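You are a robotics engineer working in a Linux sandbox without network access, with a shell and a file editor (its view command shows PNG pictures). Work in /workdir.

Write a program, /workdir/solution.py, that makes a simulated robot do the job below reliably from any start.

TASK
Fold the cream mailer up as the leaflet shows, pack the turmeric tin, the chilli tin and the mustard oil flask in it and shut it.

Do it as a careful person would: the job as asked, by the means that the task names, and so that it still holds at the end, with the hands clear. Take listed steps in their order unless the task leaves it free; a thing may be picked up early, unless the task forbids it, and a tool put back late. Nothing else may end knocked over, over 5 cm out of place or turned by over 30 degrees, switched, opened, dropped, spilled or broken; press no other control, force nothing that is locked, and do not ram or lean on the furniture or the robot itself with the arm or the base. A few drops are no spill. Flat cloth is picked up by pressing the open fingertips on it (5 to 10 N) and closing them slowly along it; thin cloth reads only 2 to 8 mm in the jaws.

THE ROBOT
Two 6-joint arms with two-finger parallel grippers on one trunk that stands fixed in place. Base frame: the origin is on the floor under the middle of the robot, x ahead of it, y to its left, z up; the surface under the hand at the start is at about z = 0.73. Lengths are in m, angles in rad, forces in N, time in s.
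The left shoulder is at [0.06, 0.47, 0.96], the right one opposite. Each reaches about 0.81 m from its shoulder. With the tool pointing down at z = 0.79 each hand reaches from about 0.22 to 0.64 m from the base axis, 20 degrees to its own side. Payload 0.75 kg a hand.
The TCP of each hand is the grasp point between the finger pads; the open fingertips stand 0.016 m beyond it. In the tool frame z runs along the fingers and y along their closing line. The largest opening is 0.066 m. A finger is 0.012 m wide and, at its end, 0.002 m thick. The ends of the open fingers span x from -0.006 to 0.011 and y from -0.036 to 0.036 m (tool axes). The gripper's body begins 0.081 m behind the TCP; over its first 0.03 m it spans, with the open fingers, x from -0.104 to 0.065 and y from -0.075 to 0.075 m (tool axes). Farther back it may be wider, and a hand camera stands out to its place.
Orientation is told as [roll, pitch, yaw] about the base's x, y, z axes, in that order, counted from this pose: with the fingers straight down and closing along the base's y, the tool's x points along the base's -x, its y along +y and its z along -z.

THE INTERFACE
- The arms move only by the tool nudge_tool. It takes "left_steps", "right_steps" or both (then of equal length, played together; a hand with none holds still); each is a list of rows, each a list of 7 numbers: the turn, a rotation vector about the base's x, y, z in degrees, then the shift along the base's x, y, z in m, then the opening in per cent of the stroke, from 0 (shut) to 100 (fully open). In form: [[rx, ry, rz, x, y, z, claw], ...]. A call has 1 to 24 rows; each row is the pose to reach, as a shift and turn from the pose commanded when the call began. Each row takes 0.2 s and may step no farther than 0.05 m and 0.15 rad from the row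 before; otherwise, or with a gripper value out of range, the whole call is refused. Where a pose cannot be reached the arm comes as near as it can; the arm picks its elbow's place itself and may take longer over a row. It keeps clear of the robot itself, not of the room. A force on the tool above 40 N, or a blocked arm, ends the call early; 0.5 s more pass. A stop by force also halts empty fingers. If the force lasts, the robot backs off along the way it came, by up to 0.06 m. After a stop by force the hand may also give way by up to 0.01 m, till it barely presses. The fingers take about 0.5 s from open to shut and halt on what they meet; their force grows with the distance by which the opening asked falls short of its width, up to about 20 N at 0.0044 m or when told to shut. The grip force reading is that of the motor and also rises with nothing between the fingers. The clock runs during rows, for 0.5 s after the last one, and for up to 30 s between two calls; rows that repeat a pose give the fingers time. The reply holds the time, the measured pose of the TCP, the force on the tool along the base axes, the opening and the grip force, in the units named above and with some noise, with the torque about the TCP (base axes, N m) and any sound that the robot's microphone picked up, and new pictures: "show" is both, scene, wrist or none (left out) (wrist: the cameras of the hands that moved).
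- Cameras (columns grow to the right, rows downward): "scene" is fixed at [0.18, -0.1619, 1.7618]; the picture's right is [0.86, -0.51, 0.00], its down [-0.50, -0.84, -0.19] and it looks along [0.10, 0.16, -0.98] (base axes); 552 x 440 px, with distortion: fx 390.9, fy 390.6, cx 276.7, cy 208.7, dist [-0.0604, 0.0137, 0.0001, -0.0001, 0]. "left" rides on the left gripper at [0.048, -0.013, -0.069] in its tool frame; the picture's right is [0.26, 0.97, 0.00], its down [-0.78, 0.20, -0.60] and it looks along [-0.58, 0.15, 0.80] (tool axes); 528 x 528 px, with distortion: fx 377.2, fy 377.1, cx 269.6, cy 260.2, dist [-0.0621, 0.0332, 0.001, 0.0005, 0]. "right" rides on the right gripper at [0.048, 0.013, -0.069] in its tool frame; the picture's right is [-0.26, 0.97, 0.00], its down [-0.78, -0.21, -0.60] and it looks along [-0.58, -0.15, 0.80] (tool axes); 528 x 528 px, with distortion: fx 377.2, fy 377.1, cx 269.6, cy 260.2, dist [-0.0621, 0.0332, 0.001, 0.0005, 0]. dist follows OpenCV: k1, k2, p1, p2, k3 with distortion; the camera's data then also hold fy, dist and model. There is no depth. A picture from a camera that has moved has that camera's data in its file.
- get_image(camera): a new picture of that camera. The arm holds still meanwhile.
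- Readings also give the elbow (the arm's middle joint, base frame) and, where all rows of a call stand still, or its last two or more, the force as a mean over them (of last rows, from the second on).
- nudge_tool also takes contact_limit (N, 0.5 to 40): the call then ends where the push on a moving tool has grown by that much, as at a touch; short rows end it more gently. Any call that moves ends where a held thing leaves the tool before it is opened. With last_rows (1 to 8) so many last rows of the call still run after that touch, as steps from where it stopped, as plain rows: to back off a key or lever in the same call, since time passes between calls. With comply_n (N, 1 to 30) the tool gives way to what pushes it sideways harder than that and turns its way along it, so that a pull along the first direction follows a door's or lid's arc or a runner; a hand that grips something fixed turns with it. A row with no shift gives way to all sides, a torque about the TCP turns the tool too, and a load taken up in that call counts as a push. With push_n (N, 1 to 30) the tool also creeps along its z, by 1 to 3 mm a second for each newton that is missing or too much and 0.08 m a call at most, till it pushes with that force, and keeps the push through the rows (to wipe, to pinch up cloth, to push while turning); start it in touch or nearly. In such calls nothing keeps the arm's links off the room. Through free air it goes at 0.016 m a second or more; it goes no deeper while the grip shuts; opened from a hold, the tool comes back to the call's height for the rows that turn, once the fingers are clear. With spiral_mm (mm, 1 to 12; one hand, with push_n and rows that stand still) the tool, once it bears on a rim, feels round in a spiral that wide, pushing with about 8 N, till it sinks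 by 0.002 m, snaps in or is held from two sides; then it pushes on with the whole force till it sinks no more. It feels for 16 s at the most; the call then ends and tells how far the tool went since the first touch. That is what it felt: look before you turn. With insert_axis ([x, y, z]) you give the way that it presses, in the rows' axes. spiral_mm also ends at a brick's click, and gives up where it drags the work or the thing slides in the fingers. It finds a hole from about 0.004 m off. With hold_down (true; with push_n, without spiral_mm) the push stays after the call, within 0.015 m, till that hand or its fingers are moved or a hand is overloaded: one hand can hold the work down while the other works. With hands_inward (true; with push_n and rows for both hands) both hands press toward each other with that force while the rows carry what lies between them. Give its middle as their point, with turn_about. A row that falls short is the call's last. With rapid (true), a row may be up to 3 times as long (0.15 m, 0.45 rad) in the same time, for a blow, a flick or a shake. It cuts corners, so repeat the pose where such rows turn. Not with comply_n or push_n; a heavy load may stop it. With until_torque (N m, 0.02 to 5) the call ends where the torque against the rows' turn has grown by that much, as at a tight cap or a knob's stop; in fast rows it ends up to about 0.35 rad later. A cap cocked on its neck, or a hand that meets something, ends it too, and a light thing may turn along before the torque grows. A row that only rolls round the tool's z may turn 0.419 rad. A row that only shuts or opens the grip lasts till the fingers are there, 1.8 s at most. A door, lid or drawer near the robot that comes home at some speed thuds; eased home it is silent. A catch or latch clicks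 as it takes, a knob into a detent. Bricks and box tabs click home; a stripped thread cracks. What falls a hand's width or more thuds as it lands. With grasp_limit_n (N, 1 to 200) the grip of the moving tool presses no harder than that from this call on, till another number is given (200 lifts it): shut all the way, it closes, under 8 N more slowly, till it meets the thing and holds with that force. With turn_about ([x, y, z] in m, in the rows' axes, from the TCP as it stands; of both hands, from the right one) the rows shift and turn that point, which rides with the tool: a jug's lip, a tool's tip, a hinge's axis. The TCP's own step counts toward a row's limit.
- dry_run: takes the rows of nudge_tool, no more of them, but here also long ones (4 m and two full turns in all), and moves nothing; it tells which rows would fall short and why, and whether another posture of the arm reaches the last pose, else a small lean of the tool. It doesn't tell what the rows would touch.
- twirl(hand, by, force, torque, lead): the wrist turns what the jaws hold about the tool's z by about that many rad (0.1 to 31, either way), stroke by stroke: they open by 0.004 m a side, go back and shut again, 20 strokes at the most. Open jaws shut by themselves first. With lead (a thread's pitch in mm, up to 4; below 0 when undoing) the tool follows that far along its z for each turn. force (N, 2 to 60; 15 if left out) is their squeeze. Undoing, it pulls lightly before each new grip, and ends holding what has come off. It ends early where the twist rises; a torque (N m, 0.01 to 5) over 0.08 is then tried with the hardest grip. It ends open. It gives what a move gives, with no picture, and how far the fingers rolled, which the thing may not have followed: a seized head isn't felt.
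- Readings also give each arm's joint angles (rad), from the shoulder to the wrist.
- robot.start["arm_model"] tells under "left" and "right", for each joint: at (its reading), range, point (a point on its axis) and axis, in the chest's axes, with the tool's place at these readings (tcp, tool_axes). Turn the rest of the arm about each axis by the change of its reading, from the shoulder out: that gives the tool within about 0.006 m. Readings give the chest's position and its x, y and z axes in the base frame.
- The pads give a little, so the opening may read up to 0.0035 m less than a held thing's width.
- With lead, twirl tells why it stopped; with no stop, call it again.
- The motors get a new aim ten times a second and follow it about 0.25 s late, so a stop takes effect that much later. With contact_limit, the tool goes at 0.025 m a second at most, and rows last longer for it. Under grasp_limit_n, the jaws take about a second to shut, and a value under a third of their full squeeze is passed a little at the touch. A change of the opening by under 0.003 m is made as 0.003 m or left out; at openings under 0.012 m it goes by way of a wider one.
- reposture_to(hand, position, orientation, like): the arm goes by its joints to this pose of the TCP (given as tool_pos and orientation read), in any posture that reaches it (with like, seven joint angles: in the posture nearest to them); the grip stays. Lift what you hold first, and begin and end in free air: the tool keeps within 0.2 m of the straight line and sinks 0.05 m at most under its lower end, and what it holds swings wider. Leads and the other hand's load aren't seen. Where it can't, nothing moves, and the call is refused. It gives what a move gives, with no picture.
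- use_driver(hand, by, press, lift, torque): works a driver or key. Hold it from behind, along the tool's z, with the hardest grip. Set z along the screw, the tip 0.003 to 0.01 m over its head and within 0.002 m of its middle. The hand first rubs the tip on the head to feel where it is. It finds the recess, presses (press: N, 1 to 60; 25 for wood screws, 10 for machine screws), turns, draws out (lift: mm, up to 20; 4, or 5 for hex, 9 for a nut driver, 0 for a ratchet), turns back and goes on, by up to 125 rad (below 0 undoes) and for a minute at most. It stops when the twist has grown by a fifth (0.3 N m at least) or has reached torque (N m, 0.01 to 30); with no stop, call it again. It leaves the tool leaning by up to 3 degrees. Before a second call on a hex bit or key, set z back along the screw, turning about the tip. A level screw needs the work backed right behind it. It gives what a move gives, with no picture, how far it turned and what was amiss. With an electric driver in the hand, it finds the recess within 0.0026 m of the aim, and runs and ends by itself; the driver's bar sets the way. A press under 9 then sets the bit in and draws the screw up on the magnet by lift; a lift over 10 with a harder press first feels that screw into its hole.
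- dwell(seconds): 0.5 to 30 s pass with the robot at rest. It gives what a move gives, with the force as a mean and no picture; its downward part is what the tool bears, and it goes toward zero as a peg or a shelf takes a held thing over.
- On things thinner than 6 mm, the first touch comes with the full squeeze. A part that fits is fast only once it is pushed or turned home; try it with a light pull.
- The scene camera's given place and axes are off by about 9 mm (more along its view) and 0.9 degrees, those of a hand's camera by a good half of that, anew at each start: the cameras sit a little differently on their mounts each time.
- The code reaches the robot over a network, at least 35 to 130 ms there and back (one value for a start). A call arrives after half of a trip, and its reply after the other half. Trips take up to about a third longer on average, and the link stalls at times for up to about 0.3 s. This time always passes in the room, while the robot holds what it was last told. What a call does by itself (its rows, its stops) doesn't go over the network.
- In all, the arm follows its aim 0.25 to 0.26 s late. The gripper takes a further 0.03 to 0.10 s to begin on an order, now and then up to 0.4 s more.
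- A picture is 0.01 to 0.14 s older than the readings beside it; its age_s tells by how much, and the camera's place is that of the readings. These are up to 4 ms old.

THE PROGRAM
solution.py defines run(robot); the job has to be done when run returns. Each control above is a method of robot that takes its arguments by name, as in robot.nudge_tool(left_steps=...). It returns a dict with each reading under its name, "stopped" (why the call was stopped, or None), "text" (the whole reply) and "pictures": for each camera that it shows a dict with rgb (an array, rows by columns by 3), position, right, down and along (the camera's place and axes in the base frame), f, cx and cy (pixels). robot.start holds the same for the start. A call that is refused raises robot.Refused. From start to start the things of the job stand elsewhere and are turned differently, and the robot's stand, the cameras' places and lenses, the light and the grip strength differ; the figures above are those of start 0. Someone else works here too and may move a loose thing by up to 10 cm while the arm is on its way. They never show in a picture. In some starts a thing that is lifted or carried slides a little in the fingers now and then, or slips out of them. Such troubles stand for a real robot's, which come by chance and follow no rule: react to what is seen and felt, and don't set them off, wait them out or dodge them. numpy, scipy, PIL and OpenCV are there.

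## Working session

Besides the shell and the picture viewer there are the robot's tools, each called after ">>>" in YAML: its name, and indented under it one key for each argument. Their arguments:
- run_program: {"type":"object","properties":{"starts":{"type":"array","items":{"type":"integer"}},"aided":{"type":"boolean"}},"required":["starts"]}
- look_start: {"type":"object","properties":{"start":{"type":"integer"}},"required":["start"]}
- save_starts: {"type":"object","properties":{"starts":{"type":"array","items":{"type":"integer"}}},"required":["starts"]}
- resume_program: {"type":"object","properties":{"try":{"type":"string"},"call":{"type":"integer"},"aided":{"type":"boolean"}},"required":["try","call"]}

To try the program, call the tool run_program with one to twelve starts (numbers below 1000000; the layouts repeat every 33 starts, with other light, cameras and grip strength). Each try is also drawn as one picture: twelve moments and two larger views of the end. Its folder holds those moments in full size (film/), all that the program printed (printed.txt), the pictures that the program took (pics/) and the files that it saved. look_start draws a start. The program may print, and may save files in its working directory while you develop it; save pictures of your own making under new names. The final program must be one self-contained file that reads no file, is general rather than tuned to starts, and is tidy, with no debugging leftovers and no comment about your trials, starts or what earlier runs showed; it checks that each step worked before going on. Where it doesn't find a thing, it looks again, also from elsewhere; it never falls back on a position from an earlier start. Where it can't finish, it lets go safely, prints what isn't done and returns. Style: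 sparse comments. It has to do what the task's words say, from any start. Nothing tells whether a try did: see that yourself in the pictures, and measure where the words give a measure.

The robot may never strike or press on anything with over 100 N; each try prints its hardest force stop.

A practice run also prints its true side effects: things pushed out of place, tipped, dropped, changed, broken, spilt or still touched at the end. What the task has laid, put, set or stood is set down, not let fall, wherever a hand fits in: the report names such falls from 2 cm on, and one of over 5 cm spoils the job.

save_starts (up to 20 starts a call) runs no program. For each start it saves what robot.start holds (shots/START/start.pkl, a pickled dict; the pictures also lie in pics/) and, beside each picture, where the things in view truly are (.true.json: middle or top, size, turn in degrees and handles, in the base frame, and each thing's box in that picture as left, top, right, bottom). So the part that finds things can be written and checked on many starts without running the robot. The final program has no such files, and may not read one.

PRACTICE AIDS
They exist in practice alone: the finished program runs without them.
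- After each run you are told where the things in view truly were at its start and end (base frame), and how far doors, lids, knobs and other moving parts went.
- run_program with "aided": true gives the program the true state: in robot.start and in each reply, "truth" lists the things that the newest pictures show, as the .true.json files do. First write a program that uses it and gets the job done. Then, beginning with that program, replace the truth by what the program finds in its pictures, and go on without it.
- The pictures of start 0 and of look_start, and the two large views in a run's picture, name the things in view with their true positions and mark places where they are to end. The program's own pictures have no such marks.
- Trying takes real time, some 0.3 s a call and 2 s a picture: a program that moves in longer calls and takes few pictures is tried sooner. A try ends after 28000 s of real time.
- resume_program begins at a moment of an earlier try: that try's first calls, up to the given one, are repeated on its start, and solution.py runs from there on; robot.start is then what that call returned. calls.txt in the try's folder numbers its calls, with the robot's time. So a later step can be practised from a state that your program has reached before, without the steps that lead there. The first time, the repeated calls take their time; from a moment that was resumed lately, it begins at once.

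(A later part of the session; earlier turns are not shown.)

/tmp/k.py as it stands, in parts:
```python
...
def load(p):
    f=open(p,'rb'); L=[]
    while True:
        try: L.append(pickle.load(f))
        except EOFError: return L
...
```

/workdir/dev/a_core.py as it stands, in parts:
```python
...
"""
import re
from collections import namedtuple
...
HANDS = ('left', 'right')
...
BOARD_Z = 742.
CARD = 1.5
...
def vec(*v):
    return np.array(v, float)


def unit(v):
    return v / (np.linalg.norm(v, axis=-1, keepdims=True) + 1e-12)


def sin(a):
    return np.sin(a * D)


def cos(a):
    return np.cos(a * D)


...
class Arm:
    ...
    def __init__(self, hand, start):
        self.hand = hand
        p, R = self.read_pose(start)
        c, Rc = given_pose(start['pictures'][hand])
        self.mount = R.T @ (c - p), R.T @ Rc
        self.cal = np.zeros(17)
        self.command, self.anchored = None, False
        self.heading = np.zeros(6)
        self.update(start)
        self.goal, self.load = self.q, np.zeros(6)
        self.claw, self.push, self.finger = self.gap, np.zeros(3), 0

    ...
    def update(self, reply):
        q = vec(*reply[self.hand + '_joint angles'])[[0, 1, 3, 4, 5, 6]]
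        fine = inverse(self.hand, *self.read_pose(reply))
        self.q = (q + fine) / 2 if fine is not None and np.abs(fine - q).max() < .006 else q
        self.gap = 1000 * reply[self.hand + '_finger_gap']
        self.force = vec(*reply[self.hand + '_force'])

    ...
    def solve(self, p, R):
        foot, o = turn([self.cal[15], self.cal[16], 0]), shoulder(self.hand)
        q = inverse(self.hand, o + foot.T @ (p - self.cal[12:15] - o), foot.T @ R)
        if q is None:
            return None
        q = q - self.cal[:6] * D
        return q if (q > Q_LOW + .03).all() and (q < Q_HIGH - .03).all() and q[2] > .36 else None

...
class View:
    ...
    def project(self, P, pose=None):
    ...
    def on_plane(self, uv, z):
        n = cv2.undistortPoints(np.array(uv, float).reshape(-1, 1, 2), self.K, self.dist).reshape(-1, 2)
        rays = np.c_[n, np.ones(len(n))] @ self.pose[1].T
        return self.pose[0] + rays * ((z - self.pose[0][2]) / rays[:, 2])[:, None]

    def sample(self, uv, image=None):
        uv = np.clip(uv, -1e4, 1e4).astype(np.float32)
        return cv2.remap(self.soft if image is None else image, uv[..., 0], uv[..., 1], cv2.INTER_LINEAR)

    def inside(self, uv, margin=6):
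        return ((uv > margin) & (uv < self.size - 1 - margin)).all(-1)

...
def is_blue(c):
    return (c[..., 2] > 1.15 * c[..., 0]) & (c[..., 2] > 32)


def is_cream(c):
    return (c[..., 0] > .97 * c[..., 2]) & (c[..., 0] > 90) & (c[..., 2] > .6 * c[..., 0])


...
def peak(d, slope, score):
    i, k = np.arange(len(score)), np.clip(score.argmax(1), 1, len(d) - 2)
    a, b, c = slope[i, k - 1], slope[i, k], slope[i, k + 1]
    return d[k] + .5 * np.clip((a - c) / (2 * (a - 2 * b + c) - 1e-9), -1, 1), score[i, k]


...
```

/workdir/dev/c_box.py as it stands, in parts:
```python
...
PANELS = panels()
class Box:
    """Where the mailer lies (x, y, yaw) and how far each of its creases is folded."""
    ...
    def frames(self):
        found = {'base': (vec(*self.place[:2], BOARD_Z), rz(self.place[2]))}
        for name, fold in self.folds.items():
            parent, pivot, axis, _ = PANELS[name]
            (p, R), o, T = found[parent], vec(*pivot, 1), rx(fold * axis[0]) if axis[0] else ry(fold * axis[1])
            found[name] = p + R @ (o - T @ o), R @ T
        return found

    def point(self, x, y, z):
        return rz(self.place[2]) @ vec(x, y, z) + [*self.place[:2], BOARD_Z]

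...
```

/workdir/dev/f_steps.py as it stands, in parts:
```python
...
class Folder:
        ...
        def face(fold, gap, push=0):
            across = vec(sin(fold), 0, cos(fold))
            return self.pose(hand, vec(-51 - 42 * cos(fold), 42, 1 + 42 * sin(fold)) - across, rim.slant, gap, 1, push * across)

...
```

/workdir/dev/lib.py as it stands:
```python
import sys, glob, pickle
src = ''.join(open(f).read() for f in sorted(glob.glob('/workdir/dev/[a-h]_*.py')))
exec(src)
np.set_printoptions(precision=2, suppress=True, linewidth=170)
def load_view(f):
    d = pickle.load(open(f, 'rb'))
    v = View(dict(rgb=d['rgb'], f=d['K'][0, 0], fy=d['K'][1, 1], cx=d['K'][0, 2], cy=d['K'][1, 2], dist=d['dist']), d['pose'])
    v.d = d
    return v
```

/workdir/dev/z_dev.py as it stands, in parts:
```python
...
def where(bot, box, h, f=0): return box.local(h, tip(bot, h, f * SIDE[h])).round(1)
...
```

View /tmp/a.png

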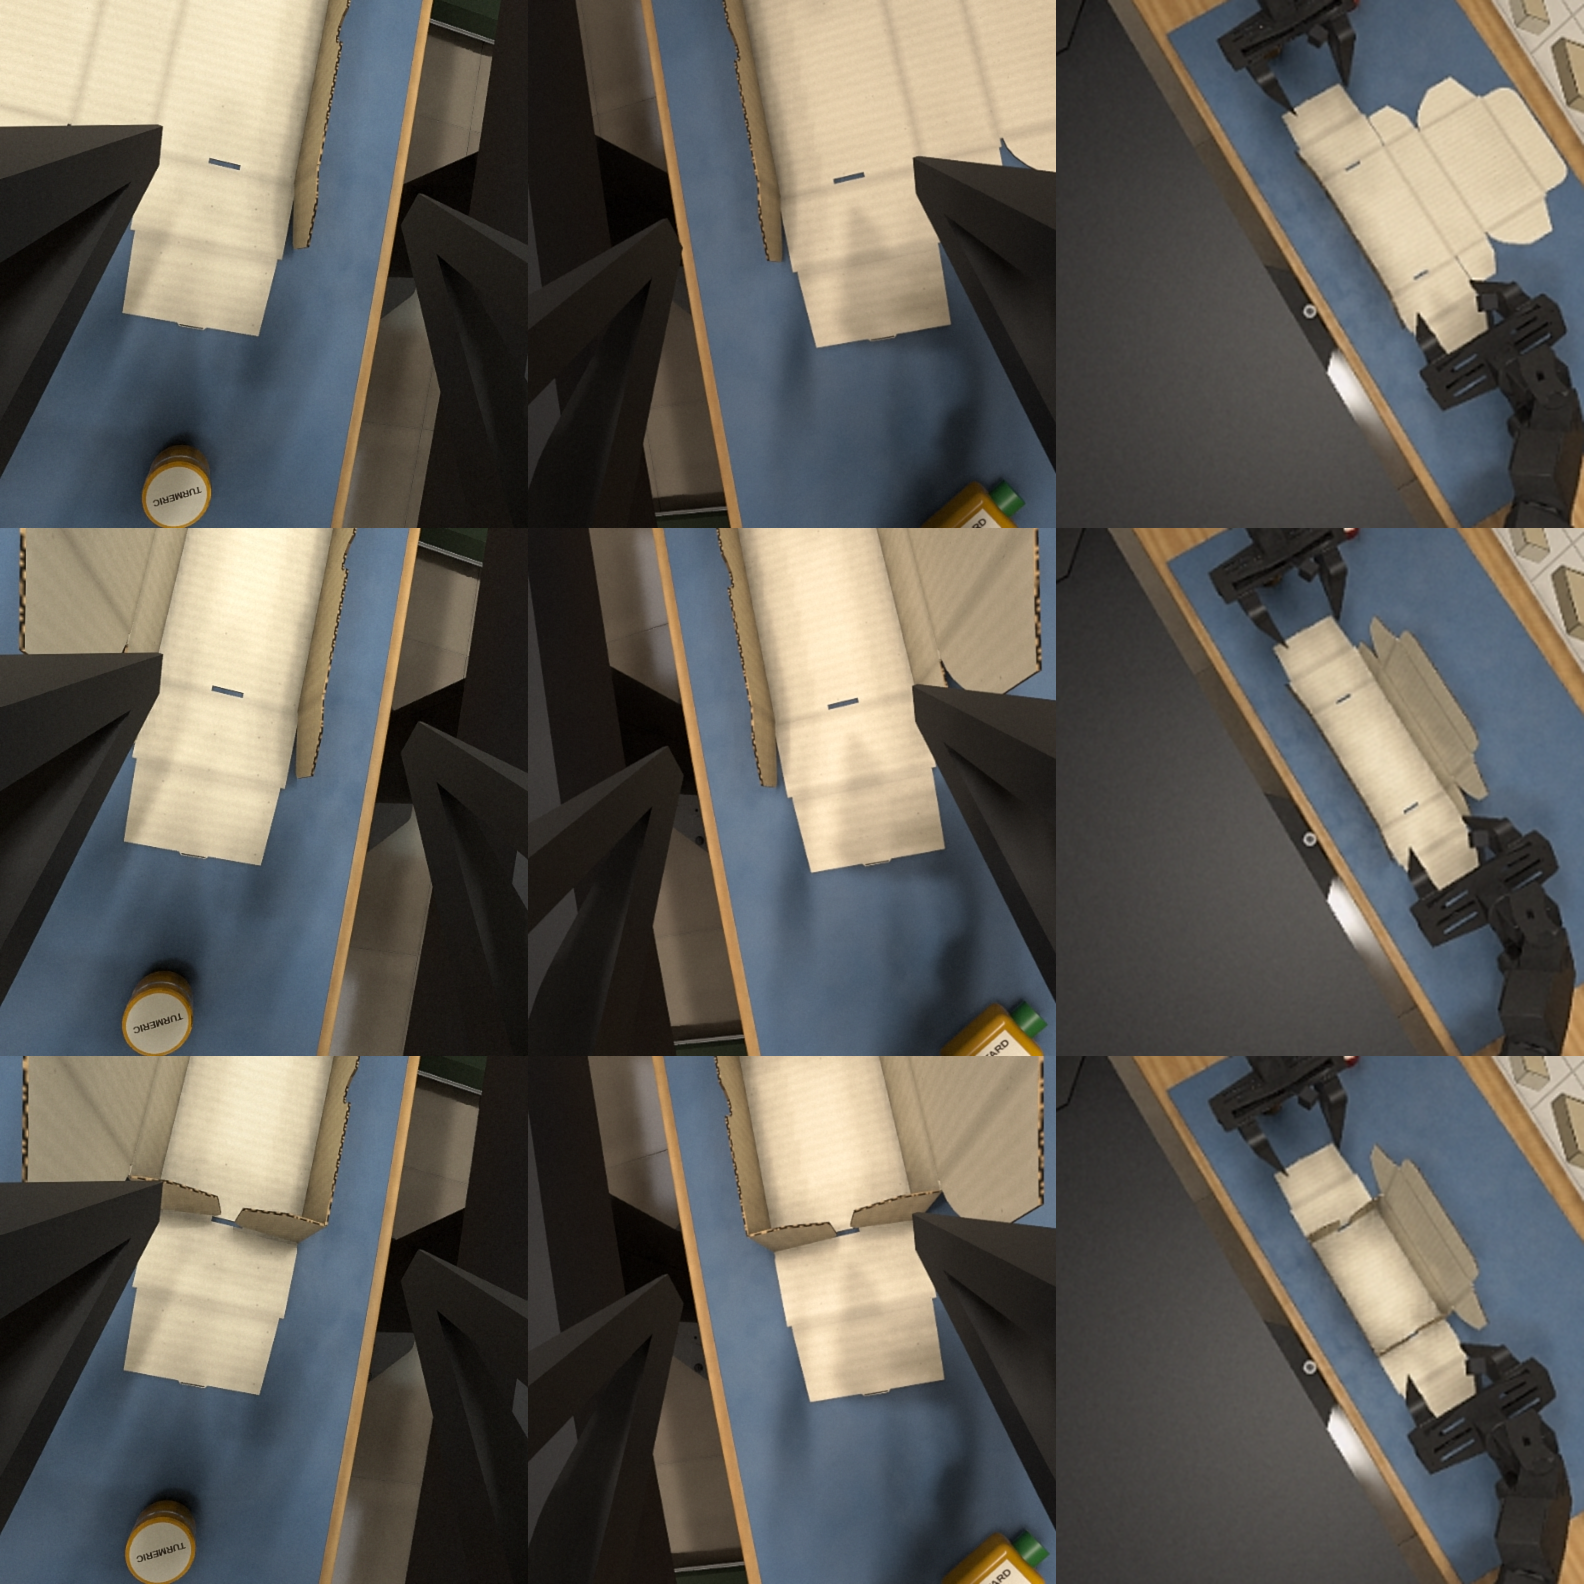

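View /tmp/b.png

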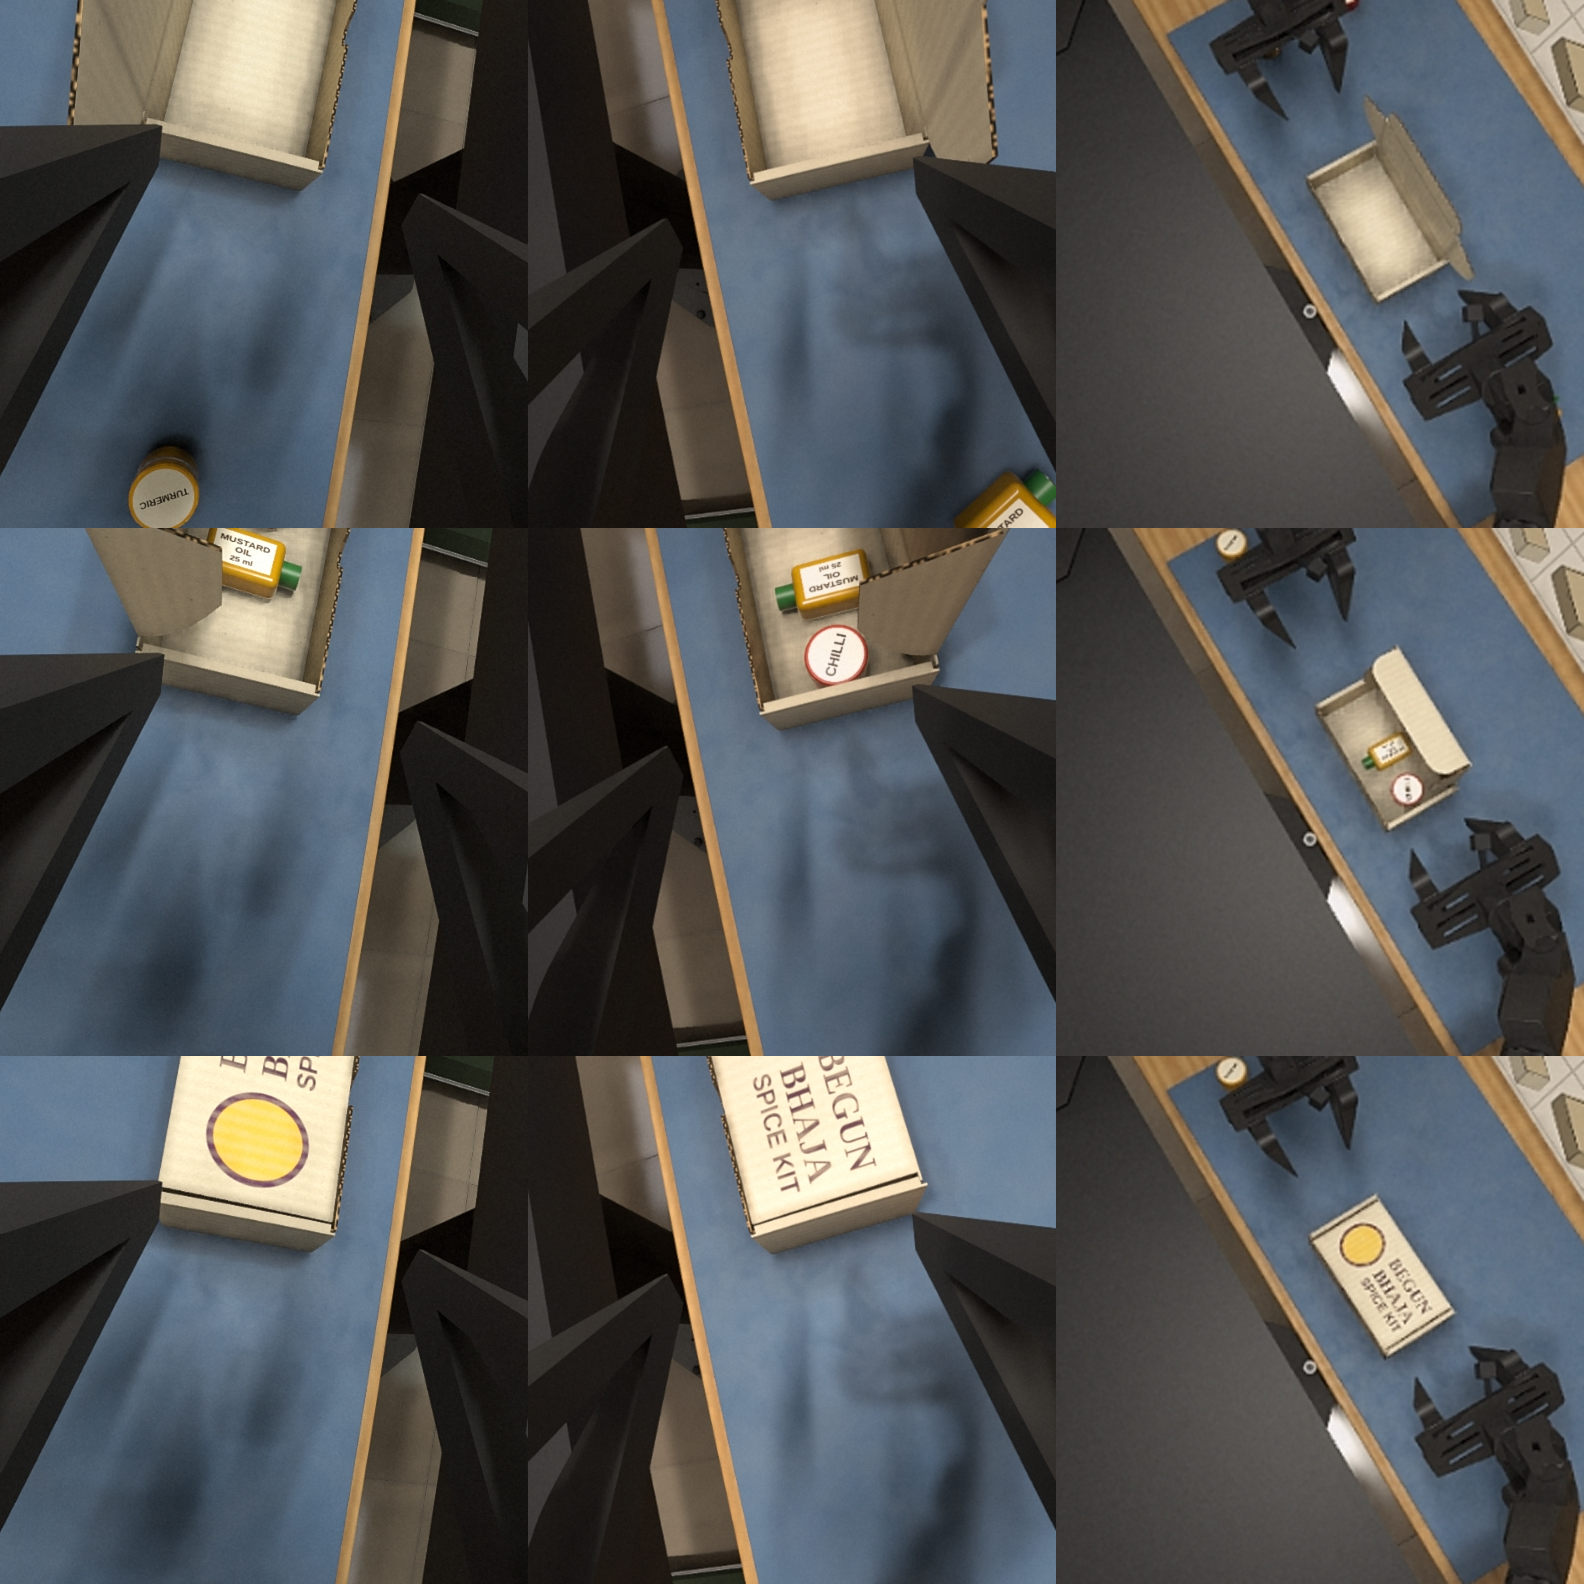

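```bash
cd /workdir; cat > dev/sets.py <<'E'
# logged triples with their truth (exec after lib.py)
import os
LONG={'front wall':'front','back wall':'back','lid':'lid','tuck flap':'tuck'}
for _h in HANDS:
    for _a,_b in {'front ear':'front ear','back ear':'back ear','outer wall':'outer','wall top':'top','inner wall':'inner','lid wing':'wing'}.items(): LONG[f'{_h} {_a}']=f'{_h} {_b}'
def triples(pattern='0[2-9]*'):
    for r in sorted(glob.glob('/workdir/runs/'+pattern)):
        fs=sorted(glob.glob(r+'/views/*.pkl'),key=lambda f:int(os.path.basename(f).split('_')[0])); known={}
        for i,f in enumerate(fs):
            for k,t in pickle.load(open(f,'rb'))['truth'].items(): known[k]=t
            if i>=2 and [g.split('_')[-1][:-4] for g in fs[i-2:i+1]]==['left','right','scene'] and 'cream mailer' in known:
                t=known['cream mailer']
                yield os.path.basename(r)[:3]+'/'+os.path.basename(f).split('_')[0], fs[i-2:i+1], vec(1000*t['centre'][0],1000*t['centre'][1],(t['yaw']+180)%180-90), {LONG[k]:v['now'] for k,v in known.items() if k in LONG and 'now' in v}
def brief(folds): return ' '.join(''.join(w[0] for w in k.split()).upper()+f'{v:.0f}' for k,v in folds.items() if abs(v)>1.5)
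E
cat > /tmp/v2.py <<'E'
for f in ('lib','sets'): exec(open(f'/workdir/dev/{f}.py').read())
for n,fs,p,fo in triples():
    print(n,p,brief({k:fo[k] for k in PANELS if k in fo}),'MISSING',[k for k in list(PANELS)[1:] if k not in fo])
print(load_view(fs[2]).d['truth'].keys())
print(load_view(fs[2]).d['truth']['cream mailer'], load_view(fs[2]).d['truth']['lid'])
E
python3 /tmp/v2.py
```

```text
027/037 [348. -20.   0.]  MISSING ['back', 'lid', 'tuck', 'left wing', 'right wing']
028/037 [348. -20.   0.]  MISSING ['back', 'lid', 'tuck', 'left wing', 'right wing']
028/063 [350. -20.   1.] F86 MISSING ['tuck', 'right wing']
029/049 [348. -19.   0.] F88 LFE-9 RFE-9 MISSING ['back', 'lid', 'tuck', 'left wing', 'right wing']
029/085 [337. -15.  -4.] F88 B81 L9 LFE-9 RFE-9 MISSING []
030/066 [340. -34.   3.] F82 B22 LFE-9 RFE-9 MISSING ['tuck', 'right wing']
030/085 [340. -33.   3.] F82 B22 LFE-9 RFE-9 MISSING []
032/082 [334. -18.   0.] F87 B83 LFE-9 RFE-9 MISSING []
035/107 [334. -18.   0.] F78 B63 LFE-9 RFE89 RBE86 MISSING []
035/131 [333. -19.   0.] F79 B64 LFE90 LBE91 RFE89 RBE86 MISSING []
037/118 [336. -19.  -1.] F82 B80 LFE90 LBE95 RFE89 RBE93 MISSING []
037/179 [335. -15.  -1.] F80 B79 LFE90 LBE94 RFE89 RBE93 MISSING []
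038/179 [337.  -7.  -2.] F78 B79 LFE90 LBE94 RFE86 RBE93 MISSING []
040/179 [324. -10.  -2.] F80 B80 LFE83 LBE94 LT4 LI9 RFE88 RBE86 RO51 RT34 RI64 MISSING []
040/205 [324. -11.  -2.] F81 B77 LFE71 LBE94 LT4 LI9 RFE88 RBE86 RO46 RT31 RI60 MISSING []
042/167 [336. -18.  -2.] F80 B80 LFE87 LBE87 LO50 LT26 LI73 RFE80 RBE93 MISSING []
043/110 [334. -19.  -1.] F86 B84 LFE91 LBE95 RFE90 RBE94 MISSING ['right outer']
043/157 [334. -23.   0.] F84 B84 LFE83 LBE95 RFE88 RBE88 RO51 RT26 RI76 MISSING []
043/195 [334. -23.   0.] F84 B83 LFE91 LBE95 LI17 RFE88 RBE88 RO40 RT25 RI74 MISSING []
045/165 [333. -26.   0.] F85 B84 LFE90 LBE95 RFE89 RBE88 RO51 RT51 RI39 MISSING []
046/168 [333. -25.   0.] F85 B84 LFE90 LBE95 RFE89 RBE87 RO51 RT53 RI57 MISSING []
048/195 [332. -19.  -1.] F88 B88 LFE91 LBE95 LO27 LT36 LI5 RFE89 RBE89 RO90 RT90 RI89 MISSING []
048/221 [330. -20.  -2.] F89 B89 LFE89 LBE89 LO90 LT90 LI89 RFE89 RBE89 RO90 RT90 RI89 MISSING []
049/261 [330. -20.  -2.] F89 B89 LFE89 LBE89 LO90 LT90 LI89 RFE89 RBE89 RO90 RT90 RI89 MISSING []
049/284 [330. -20.  -2.] F89 B89 LFE89 LBE89 LO90 LT90 LI89 RFE89 RBE89 RO90 RT90 RI89 MISSING []
050/302 [336. -25.   0.] F89 B89 T76 LO90 LT90 LI89 RO90 RT90 MISSING ['left front ear', 'left back ear', 'right front ear', 'right back ear', 'right inner']
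050/325 [339. -24.  -1.] F90 B89 T76 LO90 LT90 LI89 RW96 RO90 RT90 MISSING ['left front ear', 'left back ear', 'right front ear', 'right back ear', 'right inner']
050/348 [341. -26.  -1.] F90 B89 T76 LW97 LO90 LT90 LI89 RW96 RO90 RT90 MISSING ['left front ear', 'left back ear', 'right front ear', 'right back ear', 'right inner']
051/388 [336. -21.   1.] F89 B92 L91 T89 LW97 LO90 LT90 LI89 RW94 RO90 RT90 MISSING ['left front ear', 'left back ear', 'right front ear', 'right back ear', 'right inner']
dict_keys(['cream mailer', 'turmeric tin', 'left lid wing', 'right lid wing', 'left wall top', 'right wall top', 'tuck flap', 'left outer wall', 'right outer wall', 'left inner wall', 'lid', 'front wall', 'back wall', 'blue styling board', 'mailer leaflet'])
{'name': 'cream mailer', 'centre': [0.336, -0.021, 0.743], 'size': [0.181, 0.102, 0.002], 'yaw': -89.0, 'tilt': 0, 'foot_top_z': [0.742, 0.744], 'n': 388} {'name': 'cream mailer lid', 'centre': [0.336, -0.021, 0.793], 'moves': 'turns', 'axis': [0.02, -1.0, 0.0], 'pivot': [0.386, -0.02, 0.795], 'now': 90.9, 'shut_open': [90.0, 0.0], 'n': 388}
```

```bash
cd /workdir; cat > dev/d_see.py <<'E'


# ---------------------------------------------------------------- seeing the mailer

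HINGES = list(PANELS)[1:]
WAYS = 12


def panel_edges():
    """Points along the panels' edges, with their panel, direction and outward way, and each panel's bounding lines."""
    def on_hinge(name, point):
        _, pivot, axis, _ = PANELS[name]
        return abs((point - pivot) @ np.abs(axis[1::-1])) < 2.2

    rows, bounds = [], np.zeros((len(PANELS), 10, 3))
    for k, (name, panel) in enumerate(PANELS.items()):
        corners = vec(*panel.outline)
        for i, (a, b) in enumerate(zip(corners, np.roll(corners, -1, 0))):
            length, t = np.linalg.norm(b - a), unit(b - a)
            out = vec(t[1], -t[0]) * np.sign(vec(t[1], -t[0]) @ (a - corners.mean(0)))
            bounds[k, i] = *out, -out @ a
            if not any(p.parent == name and on_hinge(n, a) and on_hinge(n, b) for n, p in PANELS.items()):
                crease = k > 0 and on_hinge(name, a) and on_hinge(name, b)
                count = max(1, round(length / 5))
                rows += [(k, crease, *(a + t * length * (j + .5) / count), 1, *t, 0, *out, 0) for j in range(count)]
    rows = np.array(rows)
    return rows[:, 0].astype(int), rows[:, 1] > 0, rows[:, 2:].reshape(-1, 3, 3), bounds


EDGE_PANEL, EDGE_IS_CREASE, EDGE_AXES, BOUNDS = panel_edges()


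class Shape:
    """The mailer's panels and edges in the base frame."""

    def __init__(self, box):
        self.p, self.R = map(np.array, zip(*box.frames().values()))
        self.points, self.along, self.out = np.einsum('nij,nkj->kni', self.R[EDGE_PANEL], EDGE_AXES)
        self.points += self.p[EDGE_PANEL]
        folds = np.abs(vec(0, *box.folds.values()))
        self.weight = np.where(EDGE_IS_CREASE, .6 * np.clip(folds / 40 - .25, 0, 1)[EDGE_PANEL], 1)

    def outlines(self):
        return [p + np.c_[panel.outline, np.ones(len(panel.outline))] @ R.T for p, R, panel in zip(self.p, self.R, PANELS.values())]

    def hidden(self, eye, points):
        local = (np.r_[[eye], points] - self.p[:, None]) @ self.R
        ray, local = local[:, :1] - local[:, 1:], local[:, 1:]
        share = (1 - local[..., 2]) / (ray[..., 2] + 1e-9)
        hit = local + ray * share[..., None]
        hit[..., 2] = 1
        within = (BOUNDS @ hit.transpose(0, 2, 1)).max(1) < .5
        return (within & (share < 1) & (share * np.linalg.norm(eye - points, axis=1) > 2.5)).any(0)

    def visible(self, eye):
        """An edge whose cut is turned away from the eye shows the rim of its near face."""
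        normal, to_eye = self.R[EDGE_PANEL, :, 2], eye - self.points
        away = ((self.out * to_eye).sum(1) < 0) | EDGE_IS_CREASE
        return self.points + normal * (CARD / 2 * away * np.sign((normal * to_eye).sum(1)))[:, None]


class Sight:
    """What a view shows: where there is card (+1) and board (-1), and how strong an edge runs in each direction."""

    def __init__(self, view):
        self.view, c = view, view.soft
        dark = ((c.max(-1) < 85) & ~is_blue(c)).astype(np.uint8)
        self.covered = cv2.dilate(cv2.morphologyEx(dark, cv2.MORPH_OPEN, np.ones((6, 6))), np.ones((9, 9)))
        self.card = is_cream(c).astype(np.float32) - is_blue(c)
        red = np.log(view.rgb[..., 0].astype(np.float32) + 15)
        v, u = np.mgrid[-7:8, -7:8]
        self.edges = []
        for angle in np.arange(WAYS) * 180 / WAYS:
            along, across = u * cos(angle) + v * sin(angle), v * cos(angle) - u * sin(angle)
            kernel = across * np.exp(-along ** 2 / 18 - across ** 2 / 1.3)
            slope = cv2.filter2D(red, -1, kernel / (kernel * across).sum()) ** 2
            self.edges.append(cv2.GaussianBlur(slope / (slope + G0 ** 2), (0, 0), 1.))
        self.edges = np.concatenate(self.edges)

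    def strength(self, uv, way):
        return self.view.sample(uv + np.stack([0 * way, way * self.view.size[1]], -1)[:, None], self.edges)

    def trace(self, shape):
        """The edge points that the view should show: their numbers, pixels, steps in pixels and directions."""
        view = self.view
        points = shape.visible(view.pose[0])
        uv = view.project(points)
        k = np.flatnonzero(view.inside(uv) & (shape.weight > 0))
        k = k[self.covered[uv[k, 1].astype(int), uv[k, 0].astype(int)] == 0]
        k = k[~shape.hidden(view.pose[0], shape.points[k])]
        step = (view.project(points[k] + shape.along[k]) - uv[k]) * 5
        return k, uv[k], step, np.round(np.arctan2(step[:, 1], step[:, 0]) / np.pi * WAYS).astype(int) % WAYS

    def silhouette(self, shape):
        mask = np.zeros(self.card.shape, np.uint8)
        for outline in shape.outlines():
            cv2.fillConvexPoly(mask, np.round(np.clip(self.view.project(outline), -2e3, 2e3) * 16).astype(np.int32), 1, shift=4)
        return mask

    def score(self, shape, slack):
        k, uv, step, way = self.trace(shape)
        total = cv2.sumElems(self.card * self.silhouette(shape))[0] / 5
        if len(k):
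            length, t = np.linalg.norm(step, axis=1), unit(step)
            found = self.strength(uv[:, None] + t[:, None, ::-1] * [1, -1] * vec(-slack, 0, slack)[:, None], way).max(1)
            apart = uv[:, None] - uv
            doubles = ((np.abs((apart * t).sum(-1)) < length / 2 + .01) & (np.abs(np.cross(apart, t)) < 2 + slack)
                       & (np.abs(t @ t.T) > .95)).sum(0)
            total += ((found - BASE) * length * shape.weight[k] / np.maximum(doubles, 1)).sum()
        return total

G0, BASE = .05, .4


def shift_box(sight, box, reach):
    """Move the mailer to where its outline best covers the card in the scene view."""
    view, start, best = sight.view, box.place.copy(), (-np.inf, None)
    card = cv2.copyMakeBorder(sight.card, *[reach] * 4, cv2.BORDER_CONSTANT, value=0)
    middle = view.project(box.point(0, 0, 25))
    for yaw in np.arange(-reach, reach + 1, 3) * .7:
        box.place = start + [0, 0, yaw]
        mask = sight.silhouette(Shape(box))
        x, y, w, h = cv2.boundingRect(mask)
        scores = cv2.matchTemplate(card[y:y + h + 2 * reach, x:x + w + 2 * reach], mask[y:y + h, x:x + w].astype(np.float32), cv2.TM_CCORR)
        _, score, _, spot = cv2.minMaxLoc(scores)
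        if score > best[0]:
            best = score, vec(*view.on_plane(middle + spot - reach, BOARD_Z + 25)[0, :2], box.place[2])
    box.place = best[1]


def sweep(sights, box, ranges, slack):
    """Try every combination of the given hinges' angles and keep the one that the views bear out best."""
    def score(angles):
        box.folds.update(zip(ranges, angles))
        shape = Shape(box)
        return sum(sight.score(shape, slack) for sight in sights)

    box.folds.update(zip(ranges, max(itertools.product(*ranges.values()), key=score)))


def refine(sights, box, spreads, reaches, ignore=()):
    """Fit place and hinges to the nearest edges, while each hand's camera may lie a little off its reading."""
    names, poses = list(spreads), [s.view.pose for s in sights]
    start = np.r_[box.place, [box.folds[n] for n in names], np.zeros(3 * len(sights))]
    spread = np.r_[10, 10, 4, list(spreads.values()), np.ravel([s.spread for s in sights])]
    used = ~np.isin(EDGE_PANEL, [list(PANELS).index(n) for n in ignore])

    def apply(x):
        box.place = x[:3].copy()
        box.folds.update(zip(names, x[3:]))
        for sight, pose, offset in zip(sights, poses, x[3 + len(names):].reshape(-1, 3)):
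            sight.view.pose = sight.pose[0] + offset, pose[1]
        return Shape(box)

    x = start.copy()
    x[3 + len(names):] = np.ravel([s.view.pose[0] - s.pose[0] for s in sights])
    for reach in reaches:
        shape, marks = apply(x), []
        for sight in sights:
            k, uv, step, way = sight.trace(shape)
            n, d = unit(step)[:, ::-1] * [1, -1], np.arange(-reach - 1, reach + 1.1, .5)
            profile = sight.strength(uv[:, None] + n[:, None] * d[:, None], way) if len(k) else np.zeros((0, len(d)))
            crest = (profile >= np.roll(profile, 1, 1)) & (profile >= np.roll(profile, -1, 1)) & (np.abs(d) <= reach)
            offset, strength = peak(d, profile, profile * crest * np.exp(-.5 * (d / reach) ** 2))
            weight = np.clip(strength - .25, 0, 1) * shape.weight[k] * used[k] * np.minimum(np.linalg.norm(step, axis=1), 8) / 8
            marks.append((k, n, offset, weight / (1 + (2 * offset / reach) ** 2)))

        def pixels(shape):
            return np.concatenate([(s.view.project(shape.points[k]) * n).sum(1) for s, (k, n, _, _) in zip(sights, marks)])

        now = pixels(shape)
        J = np.array([pixels(apply(x + dx)) - now for dx in np.eye(len(x)) * .01]).T / .01
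        offset, weight = (np.concatenate([m[i] for m in marks]) for i in (2, 3))
        x += np.linalg.solve(J.T @ (J * weight[:, None]) + np.diag(spread ** -2.), J.T @ (weight * offset) - (x - start) / spread ** 2)
    apply(x)
E
sed -i 's/^import re$/import itertools\nimport re/' dev/a_core.py
cat > /tmp/v3.py <<'E'
for f in ('lib','sets'): exec(open(f'/workdir/dev/{f}.py').read())
import time
def sights_of(fs):
    S=[Sight(load_view(f)) for f in fs]
    for s in S: s.pose=s.view.pose; s.spread=(1.2,1.2,1.) if s.view.d['cam']!='scene' else (1.,1.,1.)
    return S
def overlay(S,box):
    ims=[]
    for s in S:
        sc=2 if s.view.d['cam']!='scene' else 4
        im=cv2.resize(s.view.rgb,None,fx=sc,fy=sc,interpolation=cv2.INTER_CUBIC); k,uv,step,way=s.trace(Shape(box))
        for p in uv: cv2.circle(im,tuple(np.round(((p+.5)*sc-.5)*16).astype(int)),20,(255,0,0),-1,cv2.LINE_AA,4)
        ims.append(im[:760,:800] if s.view.d['cam']=='left' else im[:760,256:] if sc==2 else im[500:1260,750:1550])
    return np.hstack(ims)
def truth_box(p,fo):
    b=Box(p); b.folds.update(fo)
    for h in HANDS:
        if b.folds[h+' outer']>85:
            for e in (' front ear',' back ear',' inner'):
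                if h+e not in fo: b.folds[h+e]=89
    return b
if __name__=='__main__':
  for n,fs,p,fo in triples():
    t0=time.time(); S=sights_of(fs); t1=time.time(); b=truth_box(p,fo); T=dict(b.folds)
    sc=[s.score(Shape(b),1.5) for s in S]; t2=time.time()
    refine(S,b,{k:3 for k in HINGES},(5,4,3,2,2)); t3=time.time()
    print(n,(b.place-p).round(1),brief({k:b.folds[k]-T[k] for k in T}),[(s.view.pose[0]-s.pose[0]).round(1).tolist() for s in S], f'{t1-t0:.2f} {t2-t1:.3f} {t3-t2:.2f}')
    if n in ('043/157','050/348'): cv2.imwrite(f'/tmp/o{n[:3]}.png',overlay(S,b)[...,::-1])
  cv2.imwrite('/tmp/a.png',cv2.resize(np.vstack([cv2.imread(f'/tmp/o{n}.png') for n in ('043','050')]),None,fx=.75,fy=.75,interpolation=cv2.INTER_AREA))
E
python3 /tmp/v3.py 2>&1 | grep -v Deprec
```

```text
027/037 [-2.3  1.4  0.3]  [[0.1, -0.2, 0.1], [-0.2, 0.2, -0.1], [0.1, -0.0, 0.1]] 0.41 0.011 0.07
028/037 [-2.3  1.4  0.3]  [[0.1, -0.2, 0.1], [-0.2, 0.2, -0.1], [0.1, -0.0, 0.1]] 0.37 0.009 0.07
028/063 [-2.6  1.9  0.4]  [[0.2, -0.3, 0.5], [0.0, 0.3, 0.1], [-0.1, 0.0, 0.1]] 0.36 0.010 0.07
029/049 [-1.9  0.9  0.4]  [[-0.0, -0.5, 0.5], [0.0, 0.4, 0.1], [0.0, 0.1, 0.1]] 0.35 0.011 0.07
029/085 [-2.9  1.6  0.5] T2 LFE6 [[-0.2, -0.3, 0.3], [-0.0, 0.3, 0.6], [0.2, -0.0, 0.1]] 0.35 0.012 0.07
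030/066 [-3.1  1.2 -0.4] F10 RFE5 [[0.4, -1.1, 0.0], [-0.5, 1.0, 0.2], [0.2, 0.0, 0.2]] 0.36 0.011 0.07
030/085 [-3.2  1.2  0.1] F9 B-2 LFE3 LO2 RFE6 [[0.0, -1.0, -0.1], [0.2, 1.0, 0.4], [-0.1, 0.0, 0.2]] 0.35 0.011 0.07
032/082 [-2.2  0.9 -0. ] RW2 [[-0.0, -0.3, 0.9], [-0.1, 0.2, 0.1], [0.1, 0.0, 0.1]] 0.35 0.011 0.07
035/107 [-2.4  1.1  0. ]  [[0.0, -0.5, 0.5], [-0.1, 0.4, 0.4], [0.1, 0.0, 0.1]] 0.36 0.012 0.07
035/131 [-1.9  1.7 -0. ]  [[-0.1, -0.3, 0.5], [-0.0, 0.5, 0.2], [0.1, -0.1, 0.0]] 0.35 0.013 0.07
037/118 [-2.6  1.5  0.4]  [[-0.3, -0.5, 0.4], [-0.2, 0.5, 0.3], [0.4, 0.0, 0.0]] 0.36 0.012 0.07
037/179 [-2.8  1.2  0.6]  [[-0.1, -0.4, 0.3], [0.1, 0.5, 0.2], [-0.0, -0.0, 0.0]] 0.35 0.013 0.07
038/179 [-2.2  1.1  0.3]  [[-0.1, -0.3, 0.3], [0.1, 0.5, 0.1], [0.0, -0.1, 0.0]] 0.35 0.013 0.07
040/179 [-2.1  1.   0.1] B-2 LW2 RW2 [[0.0, -0.5, 0.4], [-0.1, 0.7, -0.1], [0.1, -0.2, 0.0]] 0.34 0.013 0.07
040/205 [-2.1  1.4  0.2]  [[-0.0, -0.4, 0.3], [-0.1, 0.6, 0.1], [0.1, -0.1, 0.0]] 0.36 0.012 0.07
042/167 [-2.2  1.7  0.3]  [[-0.1, -0.7, 0.0], [0.0, 0.5, 0.2], [0.1, 0.1, 0.0]] 0.35 0.013 0.07
043/110 [-2.   1.4  0.4] RW2 [[0.1, -0.2, 0.6], [-0.1, 0.3, -0.1], [0.1, -0.1, 0.0]] 0.36 0.013 0.07
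043/157 [-2.3  1.4 -0.1] RW2 [[-0.1, -0.4, 0.3], [0.0, 0.5, -0.2], [0.0, -0.1, 0.0]] 0.36 0.012 0.07
043/195 [-2.7  0.9 -0.1] RW2 [[0.1, -0.2, 0.6], [-0.1, 0.5, -0.3], [-0.0, -0.3, 0.1]] 0.36 0.015 0.07
045/165 [-2.6  1.6 -0.1]  [[0.1, -0.4, 0.4], [0.0, 0.6, 0.4], [-0.0, -0.2, 0.0]] 0.36 0.014 0.07
046/168 [-2.   1.1  0.6]  [[-0.2, -0.3, 0.6], [0.1, 0.2, -0.0], [0.0, 0.1, 0.0]] 0.36 0.013 0.07
048/195 [-2.5  0.7  0.6] RFE-2 RBE-2 RO2 [[-0.2, -0.9, 1.0], [0.1, 1.2, 0.8], [0.1, -0.2, -0.1]] 0.36 0.014 0.07
048/221 [-1.6 -1.2  0.4] LO-4 RO3 [[-0.4, -0.3, -0.1], [-0.1, 0.2, 1.1], [0.4, 0.1, 0.1]] 0.37 0.012 0.07
049/261 [-2.1 -1.2  0.5] LO-4 RO3 [[-0.4, -0.1, 0.1], [-0.0, 0.1, 1.1], [0.3, 0.0, 0.0]] 0.35 0.012 0.07
049/284 [-2.2 -1.   0.5] LO-4 RO2 [[-0.5, -0.0, 0.5], [0.0, 0.2, 1.1], [0.3, -0.1, 0.0]] 0.35 0.012 0.07
050/302 [-1.9 -0.3 -0.2] LO-3 RFE-2 [[-0.1, -0.1, -0.3], [-0.1, 0.6, 0.1], [0.2, -0.3, -0.0]] 0.36 0.011 0.07
050/325 [-1.  -0.1  0.1] LO-3 RFE-2 RW2 [[-0.2, -0.1, -0.5], [-0.2, 0.5, 0.2], [0.3, -0.3, 0.0]] 0.35 0.011 0.07
050/348 [ 0.1 -0.2  0.1] F-2 LO-3 RFE-2 RW2 [[-0.2, 0.4, -0.3], [-0.0, 0.3, 0.3], [0.2, -0.5, -0.0]] 0.35 0.012 0.07
051/388 [-1.5  0.5  0.7] F2 L-3 LO3 [[-0.3, -1.5, -0.0], [-0.4, 1.8, -0.4], [0.5, -0.3, -0.1]] 0.35 0.011 0.07
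```

View /tmp/a.png

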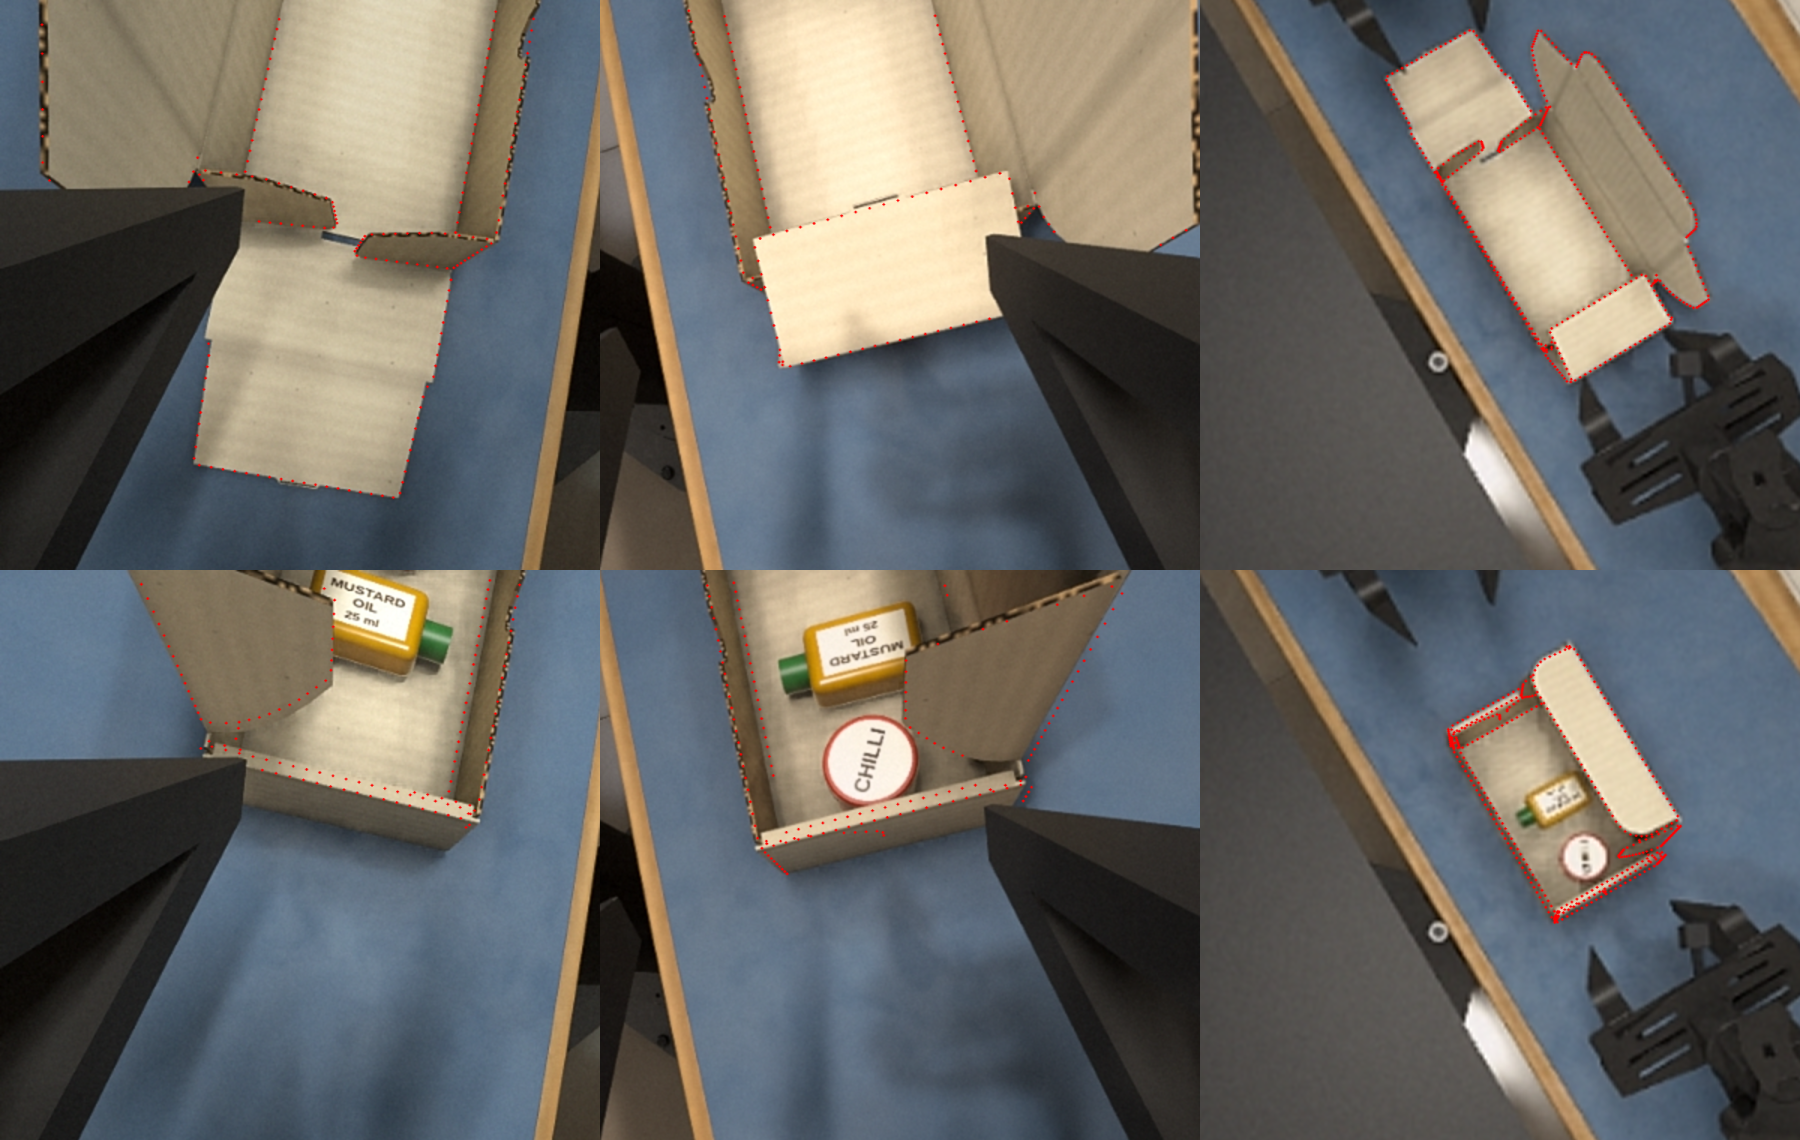

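```bash
cd /workdir; cat > /tmp/v4.py <<'E'
for f in ('lib','sets'): exec(open(f'/workdir/dev/{f}.py').read())
for n in range(33):
    st=pickle.load(open(f'/workdir/shots/{n}/start.pkl','rb')); out=[]
    for c in ('scene','left','right'):
        im=st['pictures'][c]['rgb'].astype(np.float32); s=cv2.GaussianBlur(im,(0,0),.7); b=is_blue(s); k=is_cream(s)&(s[...,0]>150)
        fing=im[250:300,5:40] if c=='left' else im[250:300,490:523] if c=='right' else im[250:300,100:140]
        out.append(f"{np.median(s[b],0).astype(int).tolist()} {np.median(s[k],0).astype(int).tolist()} {np.median(fing,(0,1)).astype(int).tolist()} n{np.median(np.abs(im-s)[b])*1.48:.1f}".replace(', ',','))
    if n%2==0 or n>28: print(n,' | '.join(out))
E
python3 /tmp/v4.py
```

```text
0 [83,100,117] [198,185,163] [54,52,50] n0.8 | [78,95,112] [203,192,168] [14,13,10] n0.9 | [66,78,91] [181,164,138] [23,18,14] n0.7
2 [77,91,109] [218,200,173] [67,66,65] n1.2 | [90,107,126] [239,218,186] [11,9,8] n0.4 | [69,85,104] [202,189,165] [25,20,15] n1.1
4 [73,89,106] [203,194,171] [56,56,54] n0.8 | [72,87,104] [201,190,163] [9,8,6] n0.7 | [60,72,85] [177,164,145] [21,17,13] n0.4
6 [85,97,111] [206,184,157] [56,51,48] n0.6 | [82,97,114] [209,188,159] [24,19,16] n0.5 | [75,91,105] [190,175,145] [6,5,4] n0.5
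8 [77,91,105] [210,192,167] [56,53,50] n1.1 | [65,75,87] [191,172,144] [12,10,8] n0.5 | [75,86,99] [206,182,155] [29,23,17] n1.0
10 [97,114,133] [232,216,189] [92,85,79] n1.1 | [83,97,111] [232,212,177] [30,22,15] n0.8 | [76,91,105] [207,189,155] [28,23,18] n0.4
12 [64,80,96] [172,165,145] [44,45,44] n0.6 | [58,75,92] [177,174,153] [20,18,14] n0.6 | [79,96,113] [213,197,165] [15,14,12] n0.6
14 [84,98,112] [209,188,157] [78,87,81] n1.0 | [112,132,150] [253,236,195] [19,17,13] n1.0 | [76,90,104] [203,184,153] [10,9,7] n0.7
16 [78,96,115] [225,213,184] [74,92,110] n0.5 | [59,78,96] [190,190,170] [7,8,6] n0.5 | [75,98,122] [223,223,201] [33,29,23] n0.8
18 [84,103,123] [210,200,173] [51,51,50] n0.8 | [70,85,102] [205,191,164] [14,13,11] n1.4 | [68,83,100] [195,181,155] [11,9,8] n0.7
20 [103,136,163] [221,219,190] [50,54,54] n0.7 | [91,114,134] [222,208,171] [37,31,23] n0.5 | [92,115,141] [232,221,194] [33,30,28] n1.3
22 [116,137,157] [253,243,205] [77,74,69] n0.8 | [80,102,124] [208,203,173] [12,11,9] n0.8 | [77,87,98] [225,194,155] [34,24,16] n0.9
24 [104,126,146] [247,240,207] [79,78,74] n1.2 | [83,102,121] [218,206,183] [27,23,19] n0.4 | [85,103,118] [230,218,185] [36,32,25] n0.6
26 [91,104,122] [221,194,165] [112,96,86] n0.6 | [78,92,107] [200,177,147] [7,5,4] n0.5 | [84,98,114] [205,178,147] [31,25,19] n0.4
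28 [104,121,141] [244,227,200] [79,74,71] n0.8 | [81,94,113] [225,206,181] [10,8,7] n0.7 | [72,91,111] [213,209,190] [21,20,18] n0.5
29 [85,109,133] [229,224,199] [86,109,117] n1.1 | [65,83,102] [197,192,167] [25,24,20] n1.3 | [67,89,112] [199,200,183] [12,13,12] n0.7
30 [89,107,126] [208,190,162] [52,51,50] n0.8 | [63,78,96] [185,178,156] [21,17,12] n1.1 | [63,82,102] [170,168,148] [21,20,18] n0.6
31 [81,100,122] [199,187,164] [79,77,73] n0.8 | [70,91,114] [191,186,167] [11,11,10] n0.5 | [73,96,119] [190,188,168] [16,16,16] n0.7
32 [118,140,161] [252,243,210] [67,64,61] n1.0 | [97,118,145] [253,246,222] [34,28,23] n0.6 | [91,102,122] [242,208,175] [24,20,17] n0.9
```

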